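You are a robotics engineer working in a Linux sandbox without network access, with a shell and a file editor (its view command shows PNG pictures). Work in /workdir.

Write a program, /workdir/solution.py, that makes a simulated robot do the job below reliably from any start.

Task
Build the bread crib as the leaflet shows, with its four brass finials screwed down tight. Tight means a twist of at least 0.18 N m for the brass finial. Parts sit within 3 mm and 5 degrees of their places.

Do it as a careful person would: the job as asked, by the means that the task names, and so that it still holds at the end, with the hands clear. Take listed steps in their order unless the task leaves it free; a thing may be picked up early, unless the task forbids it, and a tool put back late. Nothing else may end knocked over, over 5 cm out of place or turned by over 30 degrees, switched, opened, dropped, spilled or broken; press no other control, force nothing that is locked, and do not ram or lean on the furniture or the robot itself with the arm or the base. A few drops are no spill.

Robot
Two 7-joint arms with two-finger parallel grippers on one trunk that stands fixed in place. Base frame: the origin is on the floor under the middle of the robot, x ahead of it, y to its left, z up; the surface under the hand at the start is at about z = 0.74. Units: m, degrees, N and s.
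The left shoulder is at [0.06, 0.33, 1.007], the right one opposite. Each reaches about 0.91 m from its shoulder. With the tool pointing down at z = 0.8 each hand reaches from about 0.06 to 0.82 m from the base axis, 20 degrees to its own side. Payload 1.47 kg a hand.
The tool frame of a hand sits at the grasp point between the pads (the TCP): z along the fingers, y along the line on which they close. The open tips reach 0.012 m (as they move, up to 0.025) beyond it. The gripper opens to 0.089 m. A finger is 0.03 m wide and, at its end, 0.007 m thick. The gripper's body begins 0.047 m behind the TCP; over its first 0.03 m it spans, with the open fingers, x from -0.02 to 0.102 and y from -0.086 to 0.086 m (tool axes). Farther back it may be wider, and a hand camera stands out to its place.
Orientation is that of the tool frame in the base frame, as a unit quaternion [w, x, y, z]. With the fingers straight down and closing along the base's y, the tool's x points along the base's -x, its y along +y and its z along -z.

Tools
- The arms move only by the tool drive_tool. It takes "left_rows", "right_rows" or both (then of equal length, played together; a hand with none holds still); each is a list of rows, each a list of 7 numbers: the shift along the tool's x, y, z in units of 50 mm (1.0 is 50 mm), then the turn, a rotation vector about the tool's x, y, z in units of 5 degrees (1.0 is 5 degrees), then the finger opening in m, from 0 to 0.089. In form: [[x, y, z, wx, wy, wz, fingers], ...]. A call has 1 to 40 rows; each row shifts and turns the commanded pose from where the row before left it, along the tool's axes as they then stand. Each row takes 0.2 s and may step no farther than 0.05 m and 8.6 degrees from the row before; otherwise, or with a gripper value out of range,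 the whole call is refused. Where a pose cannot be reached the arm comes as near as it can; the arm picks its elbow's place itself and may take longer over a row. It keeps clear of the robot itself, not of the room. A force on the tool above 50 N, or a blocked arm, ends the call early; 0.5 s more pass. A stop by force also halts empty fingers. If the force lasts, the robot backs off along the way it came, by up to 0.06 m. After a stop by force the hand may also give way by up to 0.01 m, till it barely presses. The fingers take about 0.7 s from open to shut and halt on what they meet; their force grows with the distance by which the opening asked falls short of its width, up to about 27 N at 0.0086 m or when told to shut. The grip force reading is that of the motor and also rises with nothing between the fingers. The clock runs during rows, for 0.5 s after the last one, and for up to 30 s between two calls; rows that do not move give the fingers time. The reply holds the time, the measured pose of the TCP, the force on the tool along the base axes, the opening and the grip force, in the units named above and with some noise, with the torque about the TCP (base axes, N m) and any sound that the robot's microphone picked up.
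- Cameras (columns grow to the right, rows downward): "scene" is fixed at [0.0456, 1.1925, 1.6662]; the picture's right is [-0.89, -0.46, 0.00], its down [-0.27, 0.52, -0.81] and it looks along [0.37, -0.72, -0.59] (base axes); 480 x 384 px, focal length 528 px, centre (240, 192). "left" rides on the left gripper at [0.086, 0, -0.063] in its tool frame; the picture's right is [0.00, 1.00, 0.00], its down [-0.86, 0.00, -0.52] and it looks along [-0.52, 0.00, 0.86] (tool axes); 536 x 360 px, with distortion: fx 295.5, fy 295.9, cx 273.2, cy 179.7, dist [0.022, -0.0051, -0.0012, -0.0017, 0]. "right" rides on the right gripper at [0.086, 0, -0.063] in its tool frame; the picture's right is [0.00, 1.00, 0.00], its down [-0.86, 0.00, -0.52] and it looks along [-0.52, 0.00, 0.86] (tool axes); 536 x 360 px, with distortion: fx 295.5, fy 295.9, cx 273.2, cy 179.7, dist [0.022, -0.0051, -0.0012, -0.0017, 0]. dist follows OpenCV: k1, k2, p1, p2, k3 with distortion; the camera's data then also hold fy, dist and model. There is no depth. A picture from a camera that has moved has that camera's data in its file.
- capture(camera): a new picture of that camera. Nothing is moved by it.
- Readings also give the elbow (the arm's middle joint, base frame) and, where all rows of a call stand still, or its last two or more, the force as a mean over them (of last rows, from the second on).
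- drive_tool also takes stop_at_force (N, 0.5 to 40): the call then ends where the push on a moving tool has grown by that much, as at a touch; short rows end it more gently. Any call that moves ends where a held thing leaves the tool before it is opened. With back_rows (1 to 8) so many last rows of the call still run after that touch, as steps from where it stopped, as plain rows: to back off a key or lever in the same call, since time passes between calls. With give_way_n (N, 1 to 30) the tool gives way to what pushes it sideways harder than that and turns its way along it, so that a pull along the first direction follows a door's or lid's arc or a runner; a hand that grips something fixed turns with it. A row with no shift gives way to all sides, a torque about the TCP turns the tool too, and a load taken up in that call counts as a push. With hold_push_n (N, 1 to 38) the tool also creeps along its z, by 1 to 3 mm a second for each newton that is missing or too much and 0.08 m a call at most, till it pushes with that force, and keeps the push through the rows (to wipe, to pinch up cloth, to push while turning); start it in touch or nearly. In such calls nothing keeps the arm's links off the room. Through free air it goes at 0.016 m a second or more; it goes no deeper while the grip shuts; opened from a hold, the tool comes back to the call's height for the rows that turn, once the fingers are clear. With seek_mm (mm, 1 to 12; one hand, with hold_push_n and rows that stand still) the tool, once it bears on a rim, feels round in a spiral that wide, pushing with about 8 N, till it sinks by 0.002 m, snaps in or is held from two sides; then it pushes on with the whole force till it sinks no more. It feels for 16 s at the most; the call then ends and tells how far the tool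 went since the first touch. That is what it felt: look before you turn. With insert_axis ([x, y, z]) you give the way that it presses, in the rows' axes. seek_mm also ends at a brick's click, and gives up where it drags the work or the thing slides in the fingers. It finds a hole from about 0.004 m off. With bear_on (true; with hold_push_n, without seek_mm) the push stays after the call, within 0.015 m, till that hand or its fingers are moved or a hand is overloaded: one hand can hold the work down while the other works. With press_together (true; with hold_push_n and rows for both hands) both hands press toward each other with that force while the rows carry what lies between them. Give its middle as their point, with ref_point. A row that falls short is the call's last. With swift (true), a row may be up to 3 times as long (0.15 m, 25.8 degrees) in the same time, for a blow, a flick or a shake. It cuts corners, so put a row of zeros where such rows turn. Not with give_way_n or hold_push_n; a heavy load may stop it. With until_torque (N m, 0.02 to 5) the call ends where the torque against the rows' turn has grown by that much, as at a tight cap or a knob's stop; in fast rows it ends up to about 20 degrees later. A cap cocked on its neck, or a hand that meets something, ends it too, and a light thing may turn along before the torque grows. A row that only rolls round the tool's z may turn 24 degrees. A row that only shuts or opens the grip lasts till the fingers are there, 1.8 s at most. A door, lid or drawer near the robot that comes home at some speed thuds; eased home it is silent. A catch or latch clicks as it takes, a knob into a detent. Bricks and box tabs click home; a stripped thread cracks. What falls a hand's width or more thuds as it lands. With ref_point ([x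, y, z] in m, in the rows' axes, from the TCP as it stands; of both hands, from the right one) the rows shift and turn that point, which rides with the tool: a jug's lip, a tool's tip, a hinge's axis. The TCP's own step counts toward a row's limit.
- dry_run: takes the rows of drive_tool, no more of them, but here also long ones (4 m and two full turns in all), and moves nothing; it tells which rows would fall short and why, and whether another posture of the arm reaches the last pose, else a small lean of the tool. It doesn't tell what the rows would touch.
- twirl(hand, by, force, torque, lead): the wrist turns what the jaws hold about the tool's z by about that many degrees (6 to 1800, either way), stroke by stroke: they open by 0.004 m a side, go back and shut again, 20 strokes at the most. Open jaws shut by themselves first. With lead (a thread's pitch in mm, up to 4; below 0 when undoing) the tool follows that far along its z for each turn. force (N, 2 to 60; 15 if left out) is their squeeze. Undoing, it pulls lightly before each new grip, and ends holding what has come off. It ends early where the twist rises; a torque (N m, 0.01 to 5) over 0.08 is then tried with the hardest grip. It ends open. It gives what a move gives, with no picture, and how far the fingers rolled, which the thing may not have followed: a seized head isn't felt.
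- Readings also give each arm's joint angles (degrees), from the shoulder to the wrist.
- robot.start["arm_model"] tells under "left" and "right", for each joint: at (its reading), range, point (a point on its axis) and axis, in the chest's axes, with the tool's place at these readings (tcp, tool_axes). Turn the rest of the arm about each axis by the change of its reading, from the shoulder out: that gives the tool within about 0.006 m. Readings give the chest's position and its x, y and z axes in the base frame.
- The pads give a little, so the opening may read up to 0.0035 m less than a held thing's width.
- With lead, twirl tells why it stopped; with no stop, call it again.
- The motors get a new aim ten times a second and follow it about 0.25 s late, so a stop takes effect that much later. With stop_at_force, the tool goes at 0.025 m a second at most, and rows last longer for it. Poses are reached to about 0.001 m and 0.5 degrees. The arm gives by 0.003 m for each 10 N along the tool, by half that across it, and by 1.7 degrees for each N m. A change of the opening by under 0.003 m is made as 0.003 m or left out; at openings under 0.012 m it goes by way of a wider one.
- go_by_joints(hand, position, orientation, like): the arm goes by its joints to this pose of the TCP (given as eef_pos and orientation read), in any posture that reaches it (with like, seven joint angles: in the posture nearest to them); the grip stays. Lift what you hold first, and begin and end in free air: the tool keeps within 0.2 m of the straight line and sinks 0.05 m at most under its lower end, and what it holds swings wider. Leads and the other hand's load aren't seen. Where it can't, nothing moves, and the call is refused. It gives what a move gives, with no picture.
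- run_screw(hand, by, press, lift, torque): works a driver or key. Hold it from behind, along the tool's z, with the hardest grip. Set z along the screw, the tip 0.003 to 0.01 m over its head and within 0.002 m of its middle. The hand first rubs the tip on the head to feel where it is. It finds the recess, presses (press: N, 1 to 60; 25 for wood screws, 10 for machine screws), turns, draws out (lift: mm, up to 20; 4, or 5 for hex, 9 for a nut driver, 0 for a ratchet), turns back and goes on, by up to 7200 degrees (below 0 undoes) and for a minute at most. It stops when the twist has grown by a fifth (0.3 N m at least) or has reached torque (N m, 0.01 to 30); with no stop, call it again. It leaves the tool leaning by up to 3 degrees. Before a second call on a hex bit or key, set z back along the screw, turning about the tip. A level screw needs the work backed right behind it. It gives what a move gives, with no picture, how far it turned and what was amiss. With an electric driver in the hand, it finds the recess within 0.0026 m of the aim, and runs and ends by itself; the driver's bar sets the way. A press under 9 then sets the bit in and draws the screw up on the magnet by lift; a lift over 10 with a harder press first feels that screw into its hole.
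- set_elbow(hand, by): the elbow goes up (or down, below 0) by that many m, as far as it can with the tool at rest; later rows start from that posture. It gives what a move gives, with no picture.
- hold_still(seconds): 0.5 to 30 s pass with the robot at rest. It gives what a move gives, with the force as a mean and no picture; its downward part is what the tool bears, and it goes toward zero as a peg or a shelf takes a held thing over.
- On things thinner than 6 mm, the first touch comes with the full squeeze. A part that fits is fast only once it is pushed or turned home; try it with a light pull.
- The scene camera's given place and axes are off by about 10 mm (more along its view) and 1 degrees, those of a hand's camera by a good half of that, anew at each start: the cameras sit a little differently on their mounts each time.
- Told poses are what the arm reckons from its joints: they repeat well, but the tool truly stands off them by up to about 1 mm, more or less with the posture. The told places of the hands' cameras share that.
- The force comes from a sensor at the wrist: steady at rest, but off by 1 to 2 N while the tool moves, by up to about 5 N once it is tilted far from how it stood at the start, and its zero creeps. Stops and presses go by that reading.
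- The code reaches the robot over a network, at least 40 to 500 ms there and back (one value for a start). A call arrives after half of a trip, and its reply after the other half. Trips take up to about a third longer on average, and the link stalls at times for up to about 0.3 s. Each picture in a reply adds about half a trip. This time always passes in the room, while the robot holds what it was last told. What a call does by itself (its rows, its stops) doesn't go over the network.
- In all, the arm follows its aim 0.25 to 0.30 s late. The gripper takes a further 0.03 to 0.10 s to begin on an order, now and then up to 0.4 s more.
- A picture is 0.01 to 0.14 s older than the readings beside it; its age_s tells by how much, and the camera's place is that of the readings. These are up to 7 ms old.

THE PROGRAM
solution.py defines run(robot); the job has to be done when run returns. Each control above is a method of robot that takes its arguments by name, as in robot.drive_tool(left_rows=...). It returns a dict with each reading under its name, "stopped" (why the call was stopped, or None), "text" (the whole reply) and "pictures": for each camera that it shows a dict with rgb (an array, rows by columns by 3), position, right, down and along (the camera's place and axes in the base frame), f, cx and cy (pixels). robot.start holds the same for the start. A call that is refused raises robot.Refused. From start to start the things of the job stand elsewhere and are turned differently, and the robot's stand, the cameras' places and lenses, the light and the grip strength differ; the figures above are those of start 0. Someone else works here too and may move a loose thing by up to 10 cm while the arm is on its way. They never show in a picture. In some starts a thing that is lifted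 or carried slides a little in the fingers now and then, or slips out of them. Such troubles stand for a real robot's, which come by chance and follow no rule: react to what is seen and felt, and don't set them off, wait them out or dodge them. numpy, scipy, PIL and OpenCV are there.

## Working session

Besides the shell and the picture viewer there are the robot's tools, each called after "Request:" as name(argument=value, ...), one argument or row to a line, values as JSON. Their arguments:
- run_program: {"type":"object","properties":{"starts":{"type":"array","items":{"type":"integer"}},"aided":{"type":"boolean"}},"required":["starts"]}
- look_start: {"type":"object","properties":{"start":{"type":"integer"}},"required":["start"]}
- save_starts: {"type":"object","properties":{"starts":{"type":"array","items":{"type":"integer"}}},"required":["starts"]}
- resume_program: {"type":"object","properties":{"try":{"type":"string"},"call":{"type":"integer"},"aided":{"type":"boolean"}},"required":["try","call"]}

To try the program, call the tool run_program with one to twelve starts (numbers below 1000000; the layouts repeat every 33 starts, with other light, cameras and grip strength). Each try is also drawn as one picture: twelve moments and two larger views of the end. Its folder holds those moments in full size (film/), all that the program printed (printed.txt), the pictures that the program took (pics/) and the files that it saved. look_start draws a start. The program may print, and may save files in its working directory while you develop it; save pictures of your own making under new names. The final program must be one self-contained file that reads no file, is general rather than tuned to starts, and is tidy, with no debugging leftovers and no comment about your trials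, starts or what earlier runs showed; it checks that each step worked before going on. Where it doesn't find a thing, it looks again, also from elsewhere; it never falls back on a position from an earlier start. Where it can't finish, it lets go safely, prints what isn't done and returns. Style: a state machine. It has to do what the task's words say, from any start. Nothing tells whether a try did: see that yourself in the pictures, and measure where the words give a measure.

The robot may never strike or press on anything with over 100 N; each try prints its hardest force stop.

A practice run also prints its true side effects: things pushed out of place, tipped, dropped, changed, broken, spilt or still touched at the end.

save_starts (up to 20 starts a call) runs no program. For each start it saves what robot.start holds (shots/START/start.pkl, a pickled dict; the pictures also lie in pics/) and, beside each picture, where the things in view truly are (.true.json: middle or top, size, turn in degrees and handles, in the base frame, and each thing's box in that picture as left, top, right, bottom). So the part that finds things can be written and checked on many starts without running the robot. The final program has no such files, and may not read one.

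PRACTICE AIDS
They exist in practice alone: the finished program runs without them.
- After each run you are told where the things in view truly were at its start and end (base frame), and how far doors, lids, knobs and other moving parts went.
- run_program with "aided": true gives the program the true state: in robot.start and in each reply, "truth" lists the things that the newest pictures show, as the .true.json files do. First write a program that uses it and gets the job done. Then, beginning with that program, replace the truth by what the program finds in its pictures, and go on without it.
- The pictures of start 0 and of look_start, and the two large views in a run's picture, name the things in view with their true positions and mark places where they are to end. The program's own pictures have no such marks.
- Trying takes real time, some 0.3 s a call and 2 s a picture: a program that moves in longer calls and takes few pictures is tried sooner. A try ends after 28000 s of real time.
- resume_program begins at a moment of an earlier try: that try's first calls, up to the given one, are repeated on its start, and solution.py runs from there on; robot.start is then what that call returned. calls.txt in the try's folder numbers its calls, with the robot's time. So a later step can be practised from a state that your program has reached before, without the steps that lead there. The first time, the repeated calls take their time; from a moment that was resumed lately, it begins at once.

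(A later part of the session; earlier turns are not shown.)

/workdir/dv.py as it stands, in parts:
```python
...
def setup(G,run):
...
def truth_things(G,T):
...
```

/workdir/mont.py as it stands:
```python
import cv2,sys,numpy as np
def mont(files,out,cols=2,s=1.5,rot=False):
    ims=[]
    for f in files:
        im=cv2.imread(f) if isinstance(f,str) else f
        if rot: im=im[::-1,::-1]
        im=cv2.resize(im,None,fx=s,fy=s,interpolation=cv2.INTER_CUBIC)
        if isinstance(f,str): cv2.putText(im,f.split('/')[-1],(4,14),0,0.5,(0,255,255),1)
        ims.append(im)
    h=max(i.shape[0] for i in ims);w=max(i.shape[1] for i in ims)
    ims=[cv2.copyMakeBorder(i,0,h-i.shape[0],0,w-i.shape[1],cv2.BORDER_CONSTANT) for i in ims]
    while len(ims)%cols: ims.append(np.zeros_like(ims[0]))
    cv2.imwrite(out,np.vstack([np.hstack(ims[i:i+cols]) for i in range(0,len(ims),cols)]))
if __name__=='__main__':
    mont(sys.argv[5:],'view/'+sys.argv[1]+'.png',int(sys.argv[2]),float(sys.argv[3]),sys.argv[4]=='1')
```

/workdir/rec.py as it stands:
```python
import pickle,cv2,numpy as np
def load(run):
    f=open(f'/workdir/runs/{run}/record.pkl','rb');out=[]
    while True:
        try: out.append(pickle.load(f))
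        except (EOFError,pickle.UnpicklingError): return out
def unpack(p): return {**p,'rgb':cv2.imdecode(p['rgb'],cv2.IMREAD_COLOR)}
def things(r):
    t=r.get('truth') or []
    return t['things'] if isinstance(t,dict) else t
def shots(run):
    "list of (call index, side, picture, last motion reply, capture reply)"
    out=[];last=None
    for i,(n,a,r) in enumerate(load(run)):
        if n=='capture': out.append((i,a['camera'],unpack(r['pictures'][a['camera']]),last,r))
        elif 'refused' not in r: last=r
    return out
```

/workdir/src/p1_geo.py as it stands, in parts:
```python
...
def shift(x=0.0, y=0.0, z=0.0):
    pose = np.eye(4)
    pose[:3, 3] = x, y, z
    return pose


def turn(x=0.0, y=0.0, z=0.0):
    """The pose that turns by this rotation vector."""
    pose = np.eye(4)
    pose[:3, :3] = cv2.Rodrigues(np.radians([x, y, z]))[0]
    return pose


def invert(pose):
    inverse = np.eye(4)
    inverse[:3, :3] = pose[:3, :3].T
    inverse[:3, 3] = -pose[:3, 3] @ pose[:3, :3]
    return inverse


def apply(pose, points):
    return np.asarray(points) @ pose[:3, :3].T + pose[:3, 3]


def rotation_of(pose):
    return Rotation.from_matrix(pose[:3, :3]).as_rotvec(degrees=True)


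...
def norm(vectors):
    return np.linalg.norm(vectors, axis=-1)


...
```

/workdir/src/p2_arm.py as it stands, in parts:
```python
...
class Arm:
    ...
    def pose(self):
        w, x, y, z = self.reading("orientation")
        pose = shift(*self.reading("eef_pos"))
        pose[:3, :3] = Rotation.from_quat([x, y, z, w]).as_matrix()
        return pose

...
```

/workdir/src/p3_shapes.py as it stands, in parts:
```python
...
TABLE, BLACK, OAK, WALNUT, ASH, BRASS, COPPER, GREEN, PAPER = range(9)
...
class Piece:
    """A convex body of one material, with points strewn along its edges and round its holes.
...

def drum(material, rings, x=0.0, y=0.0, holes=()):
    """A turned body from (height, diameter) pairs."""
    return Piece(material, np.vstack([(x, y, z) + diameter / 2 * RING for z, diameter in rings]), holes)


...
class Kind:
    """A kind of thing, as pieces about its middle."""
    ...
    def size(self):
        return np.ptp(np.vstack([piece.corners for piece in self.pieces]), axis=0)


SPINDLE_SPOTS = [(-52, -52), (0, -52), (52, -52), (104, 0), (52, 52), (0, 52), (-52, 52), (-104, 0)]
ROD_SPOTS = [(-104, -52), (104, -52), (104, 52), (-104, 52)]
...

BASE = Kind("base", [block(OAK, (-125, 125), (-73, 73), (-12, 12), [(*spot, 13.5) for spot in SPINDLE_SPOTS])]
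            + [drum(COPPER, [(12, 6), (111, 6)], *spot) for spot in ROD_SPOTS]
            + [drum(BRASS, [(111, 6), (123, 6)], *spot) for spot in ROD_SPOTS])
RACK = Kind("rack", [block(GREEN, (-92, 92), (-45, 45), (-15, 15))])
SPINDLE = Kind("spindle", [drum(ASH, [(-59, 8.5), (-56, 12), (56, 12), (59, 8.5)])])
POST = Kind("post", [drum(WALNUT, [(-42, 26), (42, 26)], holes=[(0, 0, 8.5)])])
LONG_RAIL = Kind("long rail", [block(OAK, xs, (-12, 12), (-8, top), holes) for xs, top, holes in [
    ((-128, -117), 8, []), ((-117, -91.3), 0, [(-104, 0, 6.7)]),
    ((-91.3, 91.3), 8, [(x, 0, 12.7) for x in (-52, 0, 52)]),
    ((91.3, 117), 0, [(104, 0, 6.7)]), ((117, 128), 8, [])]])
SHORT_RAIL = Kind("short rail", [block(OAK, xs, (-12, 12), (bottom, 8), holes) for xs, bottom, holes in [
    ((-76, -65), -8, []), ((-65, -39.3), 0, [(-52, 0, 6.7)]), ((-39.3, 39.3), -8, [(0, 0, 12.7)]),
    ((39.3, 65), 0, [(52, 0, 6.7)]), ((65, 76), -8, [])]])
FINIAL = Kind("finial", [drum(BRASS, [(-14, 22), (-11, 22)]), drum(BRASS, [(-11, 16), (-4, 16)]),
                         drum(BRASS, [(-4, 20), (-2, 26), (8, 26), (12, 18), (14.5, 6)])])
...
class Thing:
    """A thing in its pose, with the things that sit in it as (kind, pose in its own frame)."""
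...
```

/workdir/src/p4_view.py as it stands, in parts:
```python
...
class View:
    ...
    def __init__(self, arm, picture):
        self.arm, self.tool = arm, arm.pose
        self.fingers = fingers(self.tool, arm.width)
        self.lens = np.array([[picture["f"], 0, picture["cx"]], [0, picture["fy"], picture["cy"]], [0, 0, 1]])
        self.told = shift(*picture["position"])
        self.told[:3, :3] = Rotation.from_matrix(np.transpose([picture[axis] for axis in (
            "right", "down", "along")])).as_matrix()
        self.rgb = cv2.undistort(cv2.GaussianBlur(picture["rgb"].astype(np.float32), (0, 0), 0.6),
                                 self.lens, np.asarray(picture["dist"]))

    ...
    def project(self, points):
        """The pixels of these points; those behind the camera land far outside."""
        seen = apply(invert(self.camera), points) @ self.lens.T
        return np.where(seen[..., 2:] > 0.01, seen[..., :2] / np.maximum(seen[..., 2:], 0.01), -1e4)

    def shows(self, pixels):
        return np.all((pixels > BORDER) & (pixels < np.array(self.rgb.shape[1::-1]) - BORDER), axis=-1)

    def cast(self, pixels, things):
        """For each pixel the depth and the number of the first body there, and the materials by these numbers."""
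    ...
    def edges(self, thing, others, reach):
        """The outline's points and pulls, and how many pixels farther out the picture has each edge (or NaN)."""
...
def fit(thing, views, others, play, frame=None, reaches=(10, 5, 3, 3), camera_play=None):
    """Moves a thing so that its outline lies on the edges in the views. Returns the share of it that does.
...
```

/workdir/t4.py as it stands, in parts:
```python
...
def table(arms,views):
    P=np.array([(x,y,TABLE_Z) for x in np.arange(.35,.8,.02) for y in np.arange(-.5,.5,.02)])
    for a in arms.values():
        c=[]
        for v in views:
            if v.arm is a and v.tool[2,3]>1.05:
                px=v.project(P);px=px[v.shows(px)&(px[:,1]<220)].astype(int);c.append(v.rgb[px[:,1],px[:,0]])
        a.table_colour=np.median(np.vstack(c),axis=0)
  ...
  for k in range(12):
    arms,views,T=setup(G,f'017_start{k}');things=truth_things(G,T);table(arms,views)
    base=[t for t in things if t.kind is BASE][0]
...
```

```bash
cd /workdir && python3 - <<'E'
s=open('src/p4_view.py').read()
s=s.replace('''np.array([[picture["f"], 0, picture["cx"]], [0, picture["fy"], picture["cy"]], [0, 0, 1]])''','''np.array([[picture["f"], 0, picture["cx"] - 0.5], [0, picture["fy"], picture["cy"] - 0.5], [0, 0, 1]])''')
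open('src/p4_view.py','w').write(s)
E
cat > t5.py <<'E'
from t4 import *
import collections,pickle
D=collections.defaultdict(list);C=collections.defaultdict(list)
for k in range(12):
    arms,views,T=setup(G,f'017_start{k}');things=truth_things(G,T);table(arms,views)
    base=[t for t in things if t.kind is BASE][0];p0=base.pose.copy()
    sh=fit(base,views,[],[.01,.01,.00001,.3,.3,3],reaches=(24,24,16,16,10,10,6,6,3,3,3),camera_play=[.005,.005,.01,.7,.7,.7])
    d=invert(p0)@base.pose
    print(k,round(sh,2),d[:3,3]*1000,rotation_of(d),*[np.r_[a.camera_error[:3]*1000,a.camera_error[3:]] for a in arms.values()])
    for t in things:
        oth=[o for o in things if o is not t]
        if t is not base:
            p=t.pose.copy();s=fit(t,views,oth,[.003,.003,1e-5,1e-3,1e-3,2],reaches=(4,3,3));D[t.kind.name,'pos'].append(np.r_[(t.pose-p)[:2,3]*1000,s])
        for v in views:
            if v.tool[2,3]>1.05: continue
            pts,pulls,g=v.edges(t,oth,3);L=apply(invert(t.pose),pts)*1000
            for p,pl,x in zip(L,pulls,g):
                if not np.isfinite(x): continue
                if t.kind is BASE: key='hole' if abs(p[2]-12)<.01 and abs(p[0])<124 and abs(p[1])<72 and not(abs(p[0])>90 and abs(p[1])>40) else 'top' if abs(p[2]-12)<.01 and(abs(p[0])>124 or abs(p[1])>72) else 'bot' if p[2]<-11.9 else 'rodtop' if p[2]>122.9 else 'tip' if p[2]>111 else 'rod' if p[2]>12.1 else 'o'
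                elif 'rail' in t.kind.name: key=('end' if abs(p[0])>t.kind.size[0]*500-.01 else 'side' if abs(p[1])>11.9 else 'hole' if abs(p[1])<7 else 'o')+str(int(round(p[2]/8)))
                else: key='hole' if norm(p[:2])<4.3 and t.kind is POST else int(round(p[2]/14))
                D[t.kind.name,key].append((x,x/norm(pl)*1000))
    # colours
    P=np.array([(u,v) for u in range(10,526,5) for v in range(10,220,5)],float)
    for v in views[::2]:
        H=[v.cast(P+o,things) for o in [(0,0),(2,2),(-2,2),(2,-2),(-2,-2)]];m=np.array([h[2][h[1]] for h in H]);ok=(m==m[0]).all(0)
        c=v.rgb[P[:,1].astype(int),P[:,0].astype(int)]/v.arm.table_colour
        for mat in range(2,7): C[mat].append(c[ok&(m[0]==mat)])
for key in sorted(D,key=str):
    a=np.array(D[key])
    if len(a)>30: print(key,len(a),np.median(a,0),1.48*np.median(abs(a-np.median(a,0)),0))
for mat in C:
    c=np.vstack(C[mat]);print(mat,len(c),np.percentile(c,[10,50,90],axis=0).ravel())
E
python3 t5.py
```

```text
0 0.91 [-0.27  0.4  -0.  ] [ 0.04  0.04 -0.34] [-2.92  0.4  -5.38  0.46 -0.36  0.04] [-4.8   0.44  8.83 -0.3   0.06 -0.67]
1 0.92 [-0.13  0.64 -0.  ] [ 0.01  0.03 -0.33] [-3.6   6.88  3.12  0.01 -0.2   0.1 ] [-0.06 -1.21 -4.62  0.13 -0.64 -0.01]
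2 0.92 [-0.1   1.17 -0.  ] [0.16 0.02 0.42] [  0.91   4.5  -13.94   0.15   0.17  -0.24] [-6.45 -1.46 -2.46  0.17  0.43  0.4 ]
3 0.87 [ 0.08 -0.25 -0.  ] [ 0.02 -0.14 -0.54] [-2.32  6.19 -4.49  0.85  0.08  0.38] [  5.    -3.97 -17.65  -0.06   0.59   0.3 ]
4 0.94 [-0.69  0.47 -0.  ] [0.04 0.01 0.08] [-0.91  1.3  -4.65  0.24 -0.28  0.08] [-0.36  2.01 -4.24  0.37  0.47  0.32]
5 0.91 [-0.51 -0.58 -0.  ] [-0.05  0.05 -0.03] [ 4.96 -5.61  2.28 -0.13 -1.1   0.03] [-5.59  1.24 -0.25  0.19  0.7  -0.2 ]
6 0.92 [-0.1  -0.66 -0.  ] [-0.09 -0.09  0.05] [ 4.02  5.79 -9.38  0.48  0.07  0.  ] [ 4.07 -2.99 -8.47  0.22 -0.64 -0.7 ]
7 0.94 [-0.55  0.06 -0.  ] [ 0.04  0.   -0.45] [ 3.02 -2.24 -4.58 -0.36 -0.32 -0.15] [-8.58 -0.58 -6.07  0.24  0.4   0.62]
8 0.93 [ 0.85 -0.39 -0.  ] [-0.51  0.13 -0.1 ] [-6.48  1.99 -7.98  0.58  0.54 -0.16] [ 5.82 -3.3  -1.32 -0.39  0.04  0.14]
9 0.91 [-0.75 -0.05 -0.  ] [-0.02  0.1   0.4 ] [-3.87  3.41  7.7   0.61  0.65  0.45] [2.46 1.04 5.9  0.58 0.73 0.39]
10 0.95 [ 1.11  0.   -0.  ] [ 0.04 -0.08 -0.1 ] [-1.67 -0.55  2.11 -0.1  -0.29 -0.92] [-3.14  2.15 -1.66  0.39 -0.25 -0.13]
11 0.91 [ 1.06 -0.08 -0.  ] [ 0.01 -0.1   0.39] [ 3.53 -2.93 -6.46 -0.63  0.31 -0.18] [-0.94  4.15  5.54 -0.05  0.28 -0.69]
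('base', 'bot') 2834 [-0.13 -0.12] [0.28 0.26]
('base', 'hole') 11467 [0.72 0.73] [0.53 0.53]
('base', 'o') 5644 [-0.69 -0.7 ] [0.53 0.58]
('base', 'rod') 25101 [-0.24 -0.2 ] [0.64 0.54]
('base', 'rodtop') 4597 [0.01 0.  ] [0.91 0.58]
('base', 'tip') 2665 [0.04 0.03] [0.65 0.47]
('base', 'top') 18134 [-0.34 -0.36] [0.57 0.62]
('finial', -1) 166 [-0.58 -0.63] [0.63 0.95]
('finial', 0) 143 [-0.78 -0.74] [1.43 1.63]
('finial', 1) 152 [-0.16 -0.16] [0.99 1.11]
('long rail', 'end-1') 648 [-0.09 -0.11] [0.57 0.69]
('long rail', 'end0') 381 [-0.01 -0.01] [0.82 0.97]
('long rail', 'end1') 925 [0.53 0.66] [0.62 0.71]
('long rail', 'hole0') 2409 [0.15 0.17] [0.59 0.7 ]
('long rail', 'hole1') 4273 [0.44 0.52] [0.57 0.67]
('long rail', 'o1') 194 [0.02 0.03] [0.42 0.52]
('long rail', 'side-1') 7437 [-0.31 -0.36] [0.64 0.75]
('long rail', 'side0') 1483 [0.13 0.14] [0.48 0.57]
('long rail', 'side1') 5819 [0.19 0.22] [0.49 0.57]
('post', 'hole') 1156 [0.06 0.06] [1.13 1.05]
('post', 'pos') 48 [-0.44 -0.47  0.95] [0.52 0.62 0.04]
('post', -1) 1232 [-0.48 -0.55] [0.48 0.59]
('post', -2) 992 [-0.15 -0.18] [0.42 0.53]
('post', -3) 2811 [-0.41 -0.51] [0.62 0.78]
('post', 0) 867 [-0.21 -0.22] [0.45 0.52]
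('post', 1) 970 [-0.49 -0.51] [0.5  0.53]
('post', 2) 626 [-0.16 -0.16] [0.46 0.46]
('post', 3) 1389 [0.49 0.46] [0.7  0.63]
('short rail', 'end-1') 514 [-0.47 -0.59] [0.65 0.78]
('short rail', 'end0') 259 [-0.2  -0.27] [0.49 0.64]
('short rail', 'end1') 511 [0.25 0.32] [0.56 0.61]
('short rail', 'hole-1') 67 [-0.51 -0.71] [0.81 1.1 ]
('short rail', 'hole1') 2523 [0.12 0.14] [0.54 0.64]
('short rail', 'o-1') 116 [-1.07 -1.38] [1.03 1.37]
('short rail', 'side-1') 1977 [-0.32 -0.38] [0.6  0.72]
('short rail', 'side0') 1121 [-0.2  -0.23] [0.62 0.72]
('short rail', 'side1') 2862 [0.15 0.18] [0.38 0.44]
('spindle', 'pos') 96 [-0.26  0.08  0.53] [0.3  0.59 0.1 ]
('spindle', -1) 1070 [-0.04 -0.05] [0.55 0.59]
('spindle', -2) 1455 [-0.44 -0.51] [0.81 0.88]
('spindle', -3) 529 [-1.2  -1.37] [0.98 1.14]
('spindle', -4) 1813 [-0.57 -0.71] [2.48 2.95]
('spindle', 0) 1498 [-0.01 -0.01] [0.48 0.51]
('spindle', 1) 986 [0.02 0.02] [0.51 0.52]
('spindle', 2) 1158 [0.01 0.01] [0.51 0.51]
('spindle', 3) 824 [0.11 0.11] [0.51 0.49]
('spindle', 4) 1804 [0.51 0.46] [0.84 0.74]
2 93285 [1.55 1.2  0.78 1.84 1.43 0.93 2.04 1.58 1.03]
3 2612 [0.67 0.48 0.33 0.88 0.65 0.45 1.25 0.97 0.75]
4 3765 [1.   0.96 0.73 1.58 1.39 1.09 1.94 1.73 1.42]
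5 353 [1.15 0.83 0.32 1.67 1.35 0.66 2.22 1.98 1.29]
6 649 [1.09 0.7  0.2  1.31 0.82 0.26 1.48 0.93 0.35]
```

```bash
cd /workdir && cat sh.py; ls runs/007_start0 runs/007_start0/pics runs/011_start0/pics| head -70 | tr '\n' ' '; python3 - <<'E'
from rec import *
from mont import mont
s=shots('017_start6')
a=s[7][2]['rgb'][:,:,::-1];b=s[6][2]['rgb'][:,:,::-1];c=shots('017_start9')[20][2]['rgb'][:,:,::-1]
mont([a[0:180,0:268],a[0:180,268:],b[:180,134:402],c[:180,134:402]],'view/a.png',2,3)
E
```

```text
import pickle,sys,cv2
from mont import mont
S=pickle.load(open(sys.argv[1]+'/shots.pkl','rb'))
if len(sys.argv)<3: print([(i,s['cam'][0],s['tag']) for i,s in enumerate(S)]);sys.exit()
ims=[]
for i in map(int,sys.argv[4:]):
    im=S[i]['pic']['rgb'][...,::-1].copy();cv2.putText(im,'%d %s'%(i,S[i]['tag']),(3,12),0,0.4,(0,255,255));ims.append(im)
mont(ims,'view/a.png',int(sys.argv[2]),float(sys.argv[3]))
runs/007_start0: calls.txt film film.png pics printed.txt shots.pkl solution.py  runs/007_start0/pics: 204_left.json 204_left.png 211_right.json 211_right.png 220_right.json 220_right.png 229_right.json 229_right.png 242_right.json 242_right.png 251_right.json 251_right.png  runs/011_start0/pics: 376_scene.json 376_scene.png 386_right.json 386_right.png 388_right.json 388_right.png 393_right.json 393_right.png 398_right.json 398_right.png 403_right.json 403_right.png 409_right.json 409_right.png 414_right.json 414_right.png 419_right.json 419_right.png 425_right.json 425_right.png 428_right.json 428_right.png 431_right.json 431_right.png 433_right.json 433_right.png 
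```

View /workdir/view/a.png

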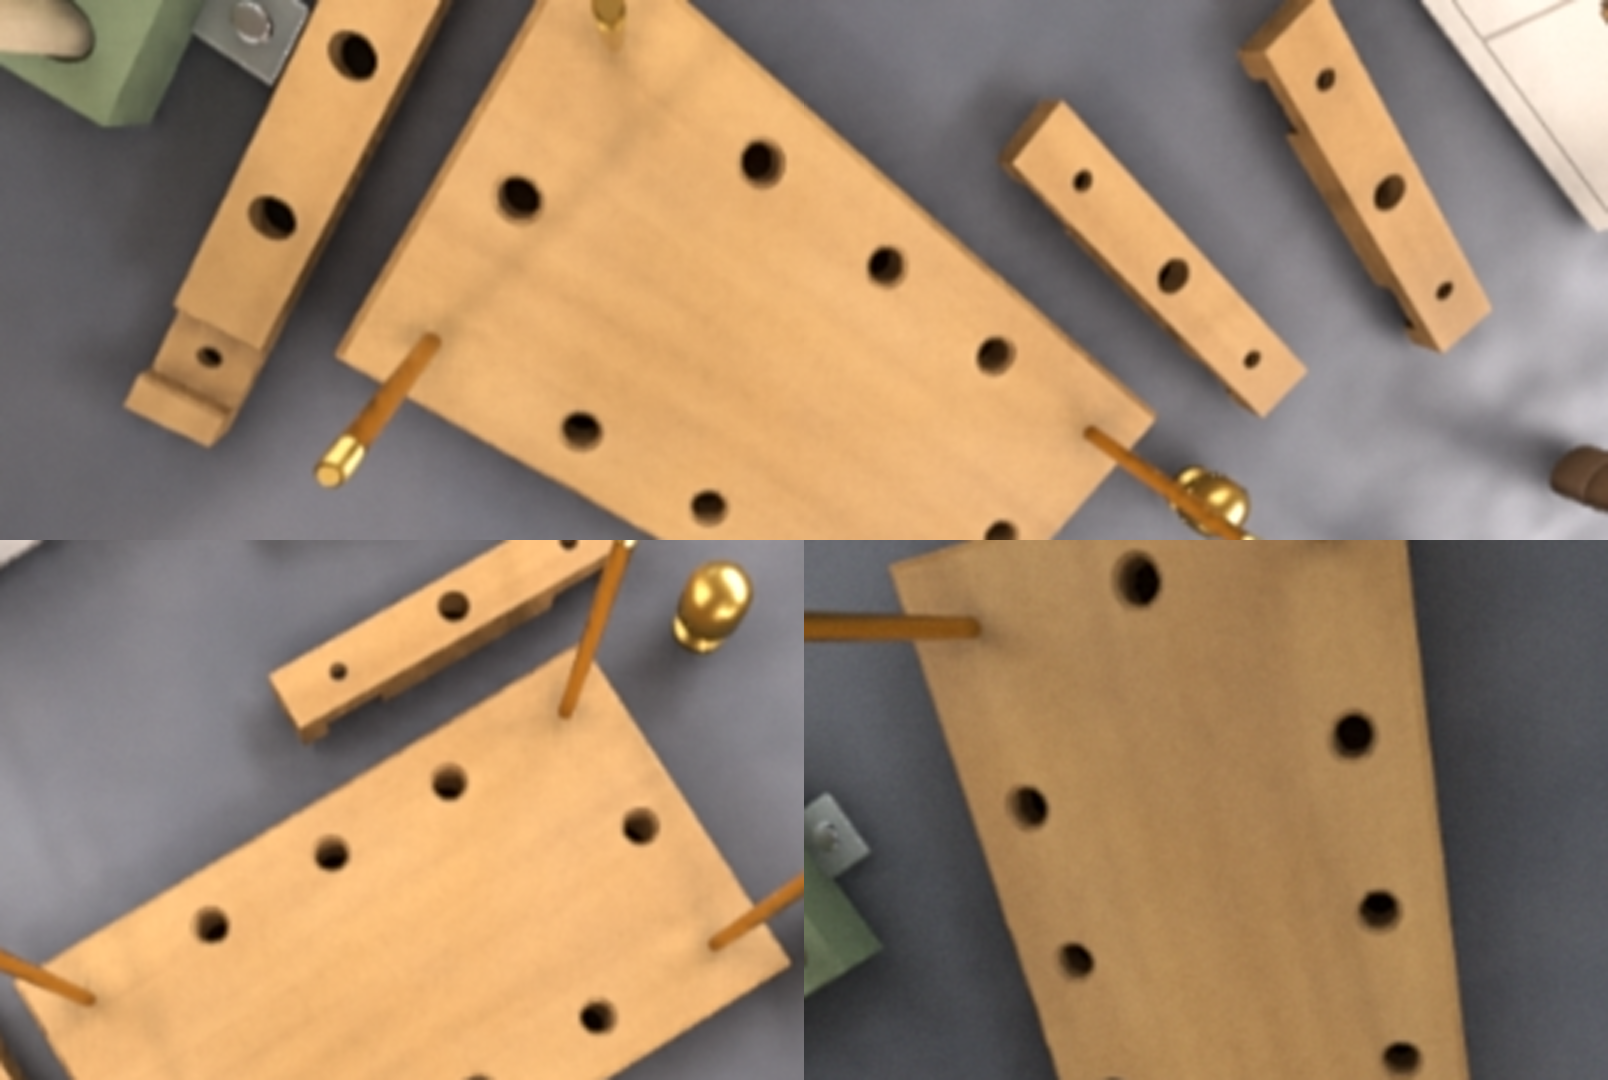

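```bash
cd /workdir && cat > t6.py <<'E'
from t4 import *
import collections,sys
data=[]
for k in range(0,12,2):
    arms,views,T=setup(G,f'017_start{k}');table(arms,views);data.append((arms,views,T))
for b,hole in [(0,0),(1.5,0),(2,0),(2.5,0),(3,0),(4,0),(2.5,12.4)]:
    BASE.pieces=[Piece(OAK,[(sx*(125-i),sy*(73-i),z) for sx in(-1,1) for sy in(-1,1) for i,z in[(0,-12),(0,12-b-1e-3),(b,12)]],[(*s,hole) for s in SPINDLE_SPOTS if hole])]+[drum(COPPER,[(12,5.6),(111,5.6)],*s) for s in ROD_SPOTS]+[drum(BRASS,[(111,6),(123,6)],*s) for s in ROD_SPOTS]
    D=collections.defaultdict(list);S=[];E=[]
    for arms,views,T in data:
        things=truth_things(G,T);base=[t for t in things if t.kind is BASE][0]
        S.append(fit(base,views,[],[.01,.01,.00001,.3,.3,3],reaches=(16,10,6,3,3,3),camera_play=[.005,.005,.01,.7,.7,.7]))
        E.append(np.r_[arms['left'].camera_error[:3]*1000,arms['left'].camera_error[3:]])
        for t in things:
            if t.kind in(FINIAL,SPINDLE):continue
            oth=[o for o in things if o is not t]
            if t is not base: fit(t,views,oth,[.003,.003,1e-5,1e-3,1e-3,2],reaches=(4,3))
            for v in views:
                if v.tool[2,3]>1.05: continue
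                pts,pulls,g=v.edges(t,oth,3);L=apply(invert(t.pose),pts)*1000
                for p,pl,x in zip(L,pulls,g):
                    if not np.isfinite(x): continue
                    if t.kind is BASE: key='rodtop' if p[2]>122.9 else 'tip' if p[2]>111 else 'rod' if p[2]>12.1 else 'hole' if abs(p[0])<115 and abs(p[1])<62 else 'top' if p[2]>11.99 else 'bot' if p[2]<-11.9 else 'mid'
                    elif 'rail' in t.kind.name: key='r'+('end' if abs(p[0])>t.kind.size[0]*500-.01 else 'side' if abs(p[1])>11.9 else 'o')+str(int(round(p[2]/8)))
                    else: key='p'+str(int(round(p[2]/42)))
                    D[key].append(x/norm(pl)*1000)
    print(b,hole,np.mean(S).round(3),np.mean(E,0),' '.join(f'{k}:{np.median(a):.2f}/{1.48*np.median(abs(a-np.median(a))):.2f}' for k,a in sorted(D.items()) if k[1]!='o' or k in('rod','rodtop','top','bot','hole')))
E
python3 t6.py
```

```text
0 0 0.935 [-1.27  2.1  -6.63  0.27 -0.01 -0.2 ] bot:-0.11/0.23 hole:-0.54/0.55 mid:0.10/0.26 p-1:-0.44/0.66 p0:-0.46/0.51 p1:0.19/0.80 rend-1:-0.22/0.61 rend0:-0.18/0.82 rend1:0.50/0.58 rod:-0.05/0.47 rodtop:0.02/0.55 rside-1:-0.38/0.67 rside0:-0.02/0.51 rside1:0.21/0.42 tip:0.02/0.45 top:-0.41/0.59
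1.5 0 0.946 [-1.06  1.8  -6.01  0.25 -0.05 -0.2 ] bot:-0.14/0.22 hole:-0.29/0.40 mid:-0.10/0.37 p-1:-0.30/0.49 p0:-0.49/0.42 p1:0.09/0.59 rend-1:-0.26/0.57 rend0:-0.27/0.75 rend1:0.29/0.50 rod:-0.03/0.43 rodtop:-0.15/0.44 rside-1:-0.30/0.53 rside0:-0.03/0.46 rside1:0.11/0.29 tip:0.06/0.45
2 0 0.943 [-0.98  1.69 -5.76  0.25 -0.06 -0.2 ] bot:-0.15/0.21 hole:-0.20/0.33 mid:-0.03/0.31 p-1:-0.26/0.43 p0:-0.50/0.40 p1:0.04/0.49 rend-1:-0.25/0.55 rend0:-0.27/0.71 rend1:0.19/0.47 rod:-0.01/0.43 rodtop:-0.24/0.43 rside-1:-0.27/0.52 rside0:-0.04/0.46 rside1:0.07/0.29 tip:-0.00/0.36
2.5 0 0.939 [-0.91  1.57 -5.51  0.25 -0.08 -0.2 ] bot:-0.16/0.21 hole:-0.12/0.28 mid:0.03/0.26 p-1:-0.20/0.39 p0:-0.50/0.38 p1:-0.00/0.44 rend-1:-0.26/0.56 rend0:-0.32/0.70 rend1:0.10/0.44 rod:-0.01/0.40 rodtop:-0.34/0.43 rside-1:-0.25/0.52 rside0:-0.05/0.47 rside1:0.04/0.30 tip:0.06/0.44
3 0 0.935 [-0.86  1.44 -5.25  0.24 -0.09 -0.2 ] bot:-0.16/0.20 hole:-0.03/0.27 mid:0.08/0.24 p-1:-0.17/0.39 p0:-0.49/0.37 p1:-0.04/0.44 rend-1:-0.25/0.54 rend0:-0.37/0.70 rend1:0.02/0.45 rod:0.00/0.40 rodtop:-0.47/0.44 rside-1:-0.22/0.54 rside0:-0.06/0.49 rside1:-0.01/0.33 tip:0.01/0.36
4 0 0.913 [-0.77  1.16 -4.77  0.23 -0.11 -0.21] bot:-0.17/0.22 hole:0.10/0.30 mid:0.18/0.29 p-1:-0.10/0.48 p0:-0.50/0.40 p1:-0.10/0.53 rend-1:-0.20/0.61 rend0:-0.41/0.66 rend1:-0.18/0.54 rod:0.02/0.39 rodtop:-0.70/0.48 rside-1:-0.13/0.62 rside0:-0.07/0.60 rside1:-0.12/0.47 tip:-0.00/0.36
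2.5 12.4 0.946 [-0.98  1.56 -5.52  0.24 -0.06 -0.2 ] bot:-0.18/0.22 hole:-0.03/0.41 mid:0.05/0.26 p-1:-0.23/0.39 p0:-0.49/0.39 p1:0.01/0.45 rend-1:-0.26/0.54 rend0:-0.29/0.68 rend1:0.12/0.43 rod:-0.01/0.41 rodtop:-0.33/0.42 rside-1:-0.26/0.51 rside0:-0.05/0.45 rside1:0.05/0.29 tip:0.07/0.45
```

```bash
cd /workdir && python3 - <<'E'
s=open('src/p3_shapes.py').read()
old=s[s.index('BASE = Kind'):s.index('SPINDLE = Kind')]
s=s.replace(old,'''BASE = Kind("base", [slab(OAK, 250, 146, 24, [(*spot, 12.4) for spot in SPINDLE_SPOTS])]
            + [drum(COPPER, [(12, 5.6), (111, 5.6)], *spot) for spot in ROD_SPOTS]
            + [drum(BRASS, [(111, 6), (122.5, 6)], *spot) for spot in ROD_SPOTS])
RACK = Kind("rack", [slab(GREEN, 184, 90, 30)])
''')
s=s.replace('''def drum(''','''def slab(material, length, width, height, holes=()):
    """A block about its middle, with bevelled top edges."""
    return Piece(material, [(x * (length / 2 - inset), y * (width / 2 - inset), z) for x in (-1, 1) for y in (-1, 1)
                            for inset, z in [(0, -height / 2), (0, height / 2 - 3), (3, height / 2)]], holes)


def drum(''')
s=s.replace("[(-42, 26), (42, 26)]","[(-42, 25.5), (42, 25.5)]").replace("(x, 0, 12.7) for","(x, 0, 12.2) for").replace("(0, 0, 12.7)","(0, 0, 12.2)")
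open('src/p3_shapes.py','w').write(s)
E
cat > t7.py <<'E'
from t4 import *
import collections,pickle
C=collections.defaultdict(list);D=collections.defaultdict(list);cal={}
for k in range(12):
    arms,views,T=setup(G,f'017_start{k}');things=truth_things(G,T);table(arms,views)
    base=[t for t in things if t.kind is BASE][0]
    sh=fit(base,views,[],[.01,.01,.00001,.3,.3,3],reaches=(24,24,16,16,10,10,6,6,3,3,3),camera_play=[.005,.005,.01,.7,.7,.7])
    cal[k]={s:a.camera_error for s,a in arms.items()}
    sp=[t for t in things if t.kind is SPINDLE];c=np.mean([t.pose[:3,3] for t in sp],0)
    rack=Thing(RACK,shift(c[0],c[1],0.755)@turn(z=90));things.append(rack)
    for v in views:
        pts,pulls,g=v.edges(rack,[o for o in things if o is not rack],5);L=apply(invert(rack.pose),pts)*1000
        for p,pl,x in zip(L,pulls,g):
            if np.isfinite(x): D[('end' if abs(p[0])>88.9 else 'side',int(round(p[2]/3)))].append(x/norm(pl)*1000)
    P=np.array([(u,v) for u in range(10,526,3) for v in range(10,220,3)],float)
    for v in views[::2]:
        H=[v.cast(P+o,things) for o in [(0,0),(2,2),(-2,2),(2,-2),(-2,-2)]];m=np.array([h[2][h[1]] for h in H]);ok=(m==m[0]).all(0)
        c=v.rgb[P[:,1].astype(int),P[:,0].astype(int)]/v.arm.table_colour
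        cam=v.camera;rays=np.c_[P,np.ones(len(P))]@np.linalg.inv(v.lens).T@cam[:3,:3].T;hit=cam[:3,3]+rays*((0.74-cam[2,3])/rays[:,2:])
        m0=m[0].copy();tb=m0==0
        m0[tb]=-1;m0[tb&(abs(hit[:,1])<.55)&(hit[:,0]>.3)&(hit[:,0]<.84)]=0;m0[tb&(abs(hit[:,1]-.1)<.1)&(hit[:,0]>1.0)&(hit[:,0]<1.1)]=8
        for mat in range(9): C[mat].append(c[ok&(m0==mat)])
    print(k,round(sh,2),end='; ')
pickle.dump(cal,open('cal.pkl','wb'))
for key,a in sorted(D.items()):
    if len(a)>100: print(key,len(a),np.median(a).round(2))
im=np.full((800,1600,3),255,np.uint8)
cols={0:(160,160,160),2:(0,140,255),3:(0,0,160),4:(255,0,255),5:(0,200,200),6:(0,0,0),7:(0,180,0),8:(255,100,0)}
rs=np.random.RandomState(0)
for mat in (0,8,2,7,3,4,6,5):
    c=np.vstack(C[mat]);print(mat,len(c),np.median(c,0));c=np.log(c[rs.choice(len(c),2500)]+.03)
    a=c[:,0]-c[:,2];g=c[:,1]-c[:,0]+.38*a;l=c[:,1]
    print('   ',*[np.percentile(x,[3,15,50,85,97]) for x in(a,g,l)])
    for x,y,z in zip(a,g,l):
        cv2.circle(im,(int(150+400*x),int(450-1000*y)),1,cols[mat],-1);cv2.circle(im,(int(950+400*x),int(350-300*z)),1,cols[mat],-1)
for x in np.arange(0,1.6,.25): cv2.line(im,(int(150+400*x),0),(int(150+400*x),800),(200,200,200));cv2.line(im,(int(950+400*x),0),(int(950+400*x),800),(200,200,200))
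for y in np.arange(-.3,.41,.1): cv2.line(im,(0,int(450-1000*y)),(800,int(450-1000*y)),(200,200,200) if abs(y)>.01 else (0,0,0))
for y in np.arange(-1.5,1.1,.5): cv2.line(im,(800,int(350-300*y)),(1600,int(350-300*y)),(200,200,200) if abs(y)>.01 else (0,0,0))
cv2.imwrite('view/a.png',im)
E
python3 t7.py
```

```text
0 0.94; 1 0.94; 2 0.94; 3 0.91; 4 0.95; 5 0.9; 6 0.93; 7 0.95; 8 0.95; 9 0.93; 10 0.95; 11 0.93; ('end', -5) 1638 -6.49
('end', -2) 117 -6.39
('end', 0) 127 -6.25
('end', 1) 132 -6.23
('end', 2) 125 -5.88
('end', 4) 820 -6.11
('end', 5) 264 -5.04
('side', -5) 4647 -3.2
('side', 4) 3246 -2.87
0 686777 [0.96 0.97 1.02]
    [-0.1  -0.08 -0.05 -0.02  0.12] [-0.03 -0.02 -0.02 -0.01  0.  ] [-0.4  -0.16  0.    0.14  0.34]
8 11973 [1.72 1.63 1.54]
    [-0.03  0.05  0.12  0.35  0.82] [-0.03 -0.02 -0.01  0.01  0.02] [-0.35  0.11  0.5   0.64  0.73]
2 257932 [1.84 1.43 0.93]
    [0.57 0.62 0.67 0.72 0.92] [-0.02 -0.01  0.    0.01  0.02] [-0.55  0.27  0.38  0.46  0.52]
7 28022 [1.07 1.16 0.89]
    [-0.01  0.13  0.18  0.21  0.23] [0.02 0.13 0.15 0.17 0.18] [-0.51 -0.16  0.18  0.33  0.42]
3 6985 [0.89 0.65 0.45]
    [0.43 0.51 0.63 0.71 0.77] [-0.08 -0.07 -0.06 -0.05 -0.04] [-0.81 -0.6  -0.39 -0.05  0.06]
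4 8361 [1.65 1.45 1.15]
    [0.25 0.3  0.35 0.4  0.45] [-0.01 -0.    0.01  0.02  0.04] [0.01 0.19 0.39 0.56 0.69]
6 1409 [1.3  0.82 0.26]
    [1.08 1.28 1.49 1.67 1.82] [0.03 0.07 0.11 0.16 0.2 ] [-0.41 -0.29 -0.16 -0.07  0.02]
5 964 [1.65 1.34 0.65]
    [0.3  0.57 0.92 1.16 1.33] [0.07 0.1  0.13 0.16 0.2 ] [-0.48 -0.08  0.32  0.64  0.88]
```

View /workdir/view/a.png

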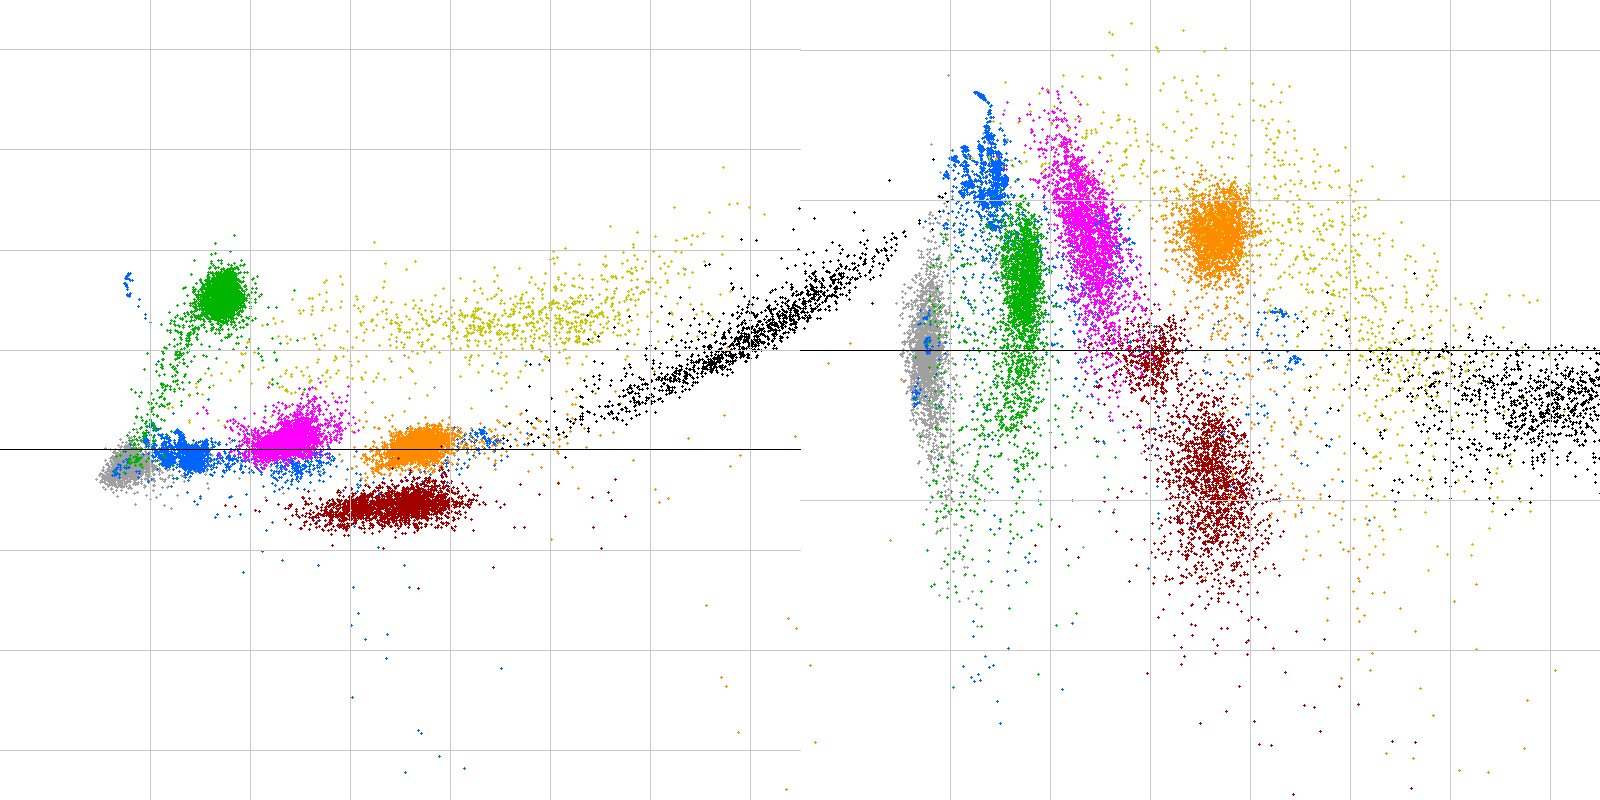

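```bash
cd /workdir && cat > t8.py <<'E'
from t4 import *
import pickle
cal=pickle.load(open('cal.pkl','rb'));ims=[]
X,Y=np.meshgrid(np.arange(1.15,.25,-.003),np.arange(.68,-.68,-.003),indexing='ij')
for k in range(12):
    arms,views,T=setup(G,f'017_start{k}');table(arms,views)
    for s,a in arms.items(): a.camera_error=cal[k][s]
    acc=0;w=1e-6
    for v in views[2:6]+views[13:17]:
        px=v.project(np.dstack([X,Y,0*X+.74])).astype(np.float32);c=cv2.remap(v.rgb,px[...,0],px[...,1],1)/v.arm.table_colour
        ok=(v.shows(px)&(c.mean(2)>.5))[...,None];acc=acc+c*ok;w=w+ok
    im=np.clip(acc/w*110,0,255).astype(np.uint8)[:,:,::-1].copy()
    for x in(.8,.9,1.0): im[int((1.15-x)/.003),::4]=(0,0,255)
    for y in(-.6,-.3,0,.3,.6): im[::4,int((.68-y)/.003)]=(0,0,255)
    ims.append(im)
mont(ims,'view/a.png',3,1.15)
E
python3 t8.py
```

```text
(no output)
```

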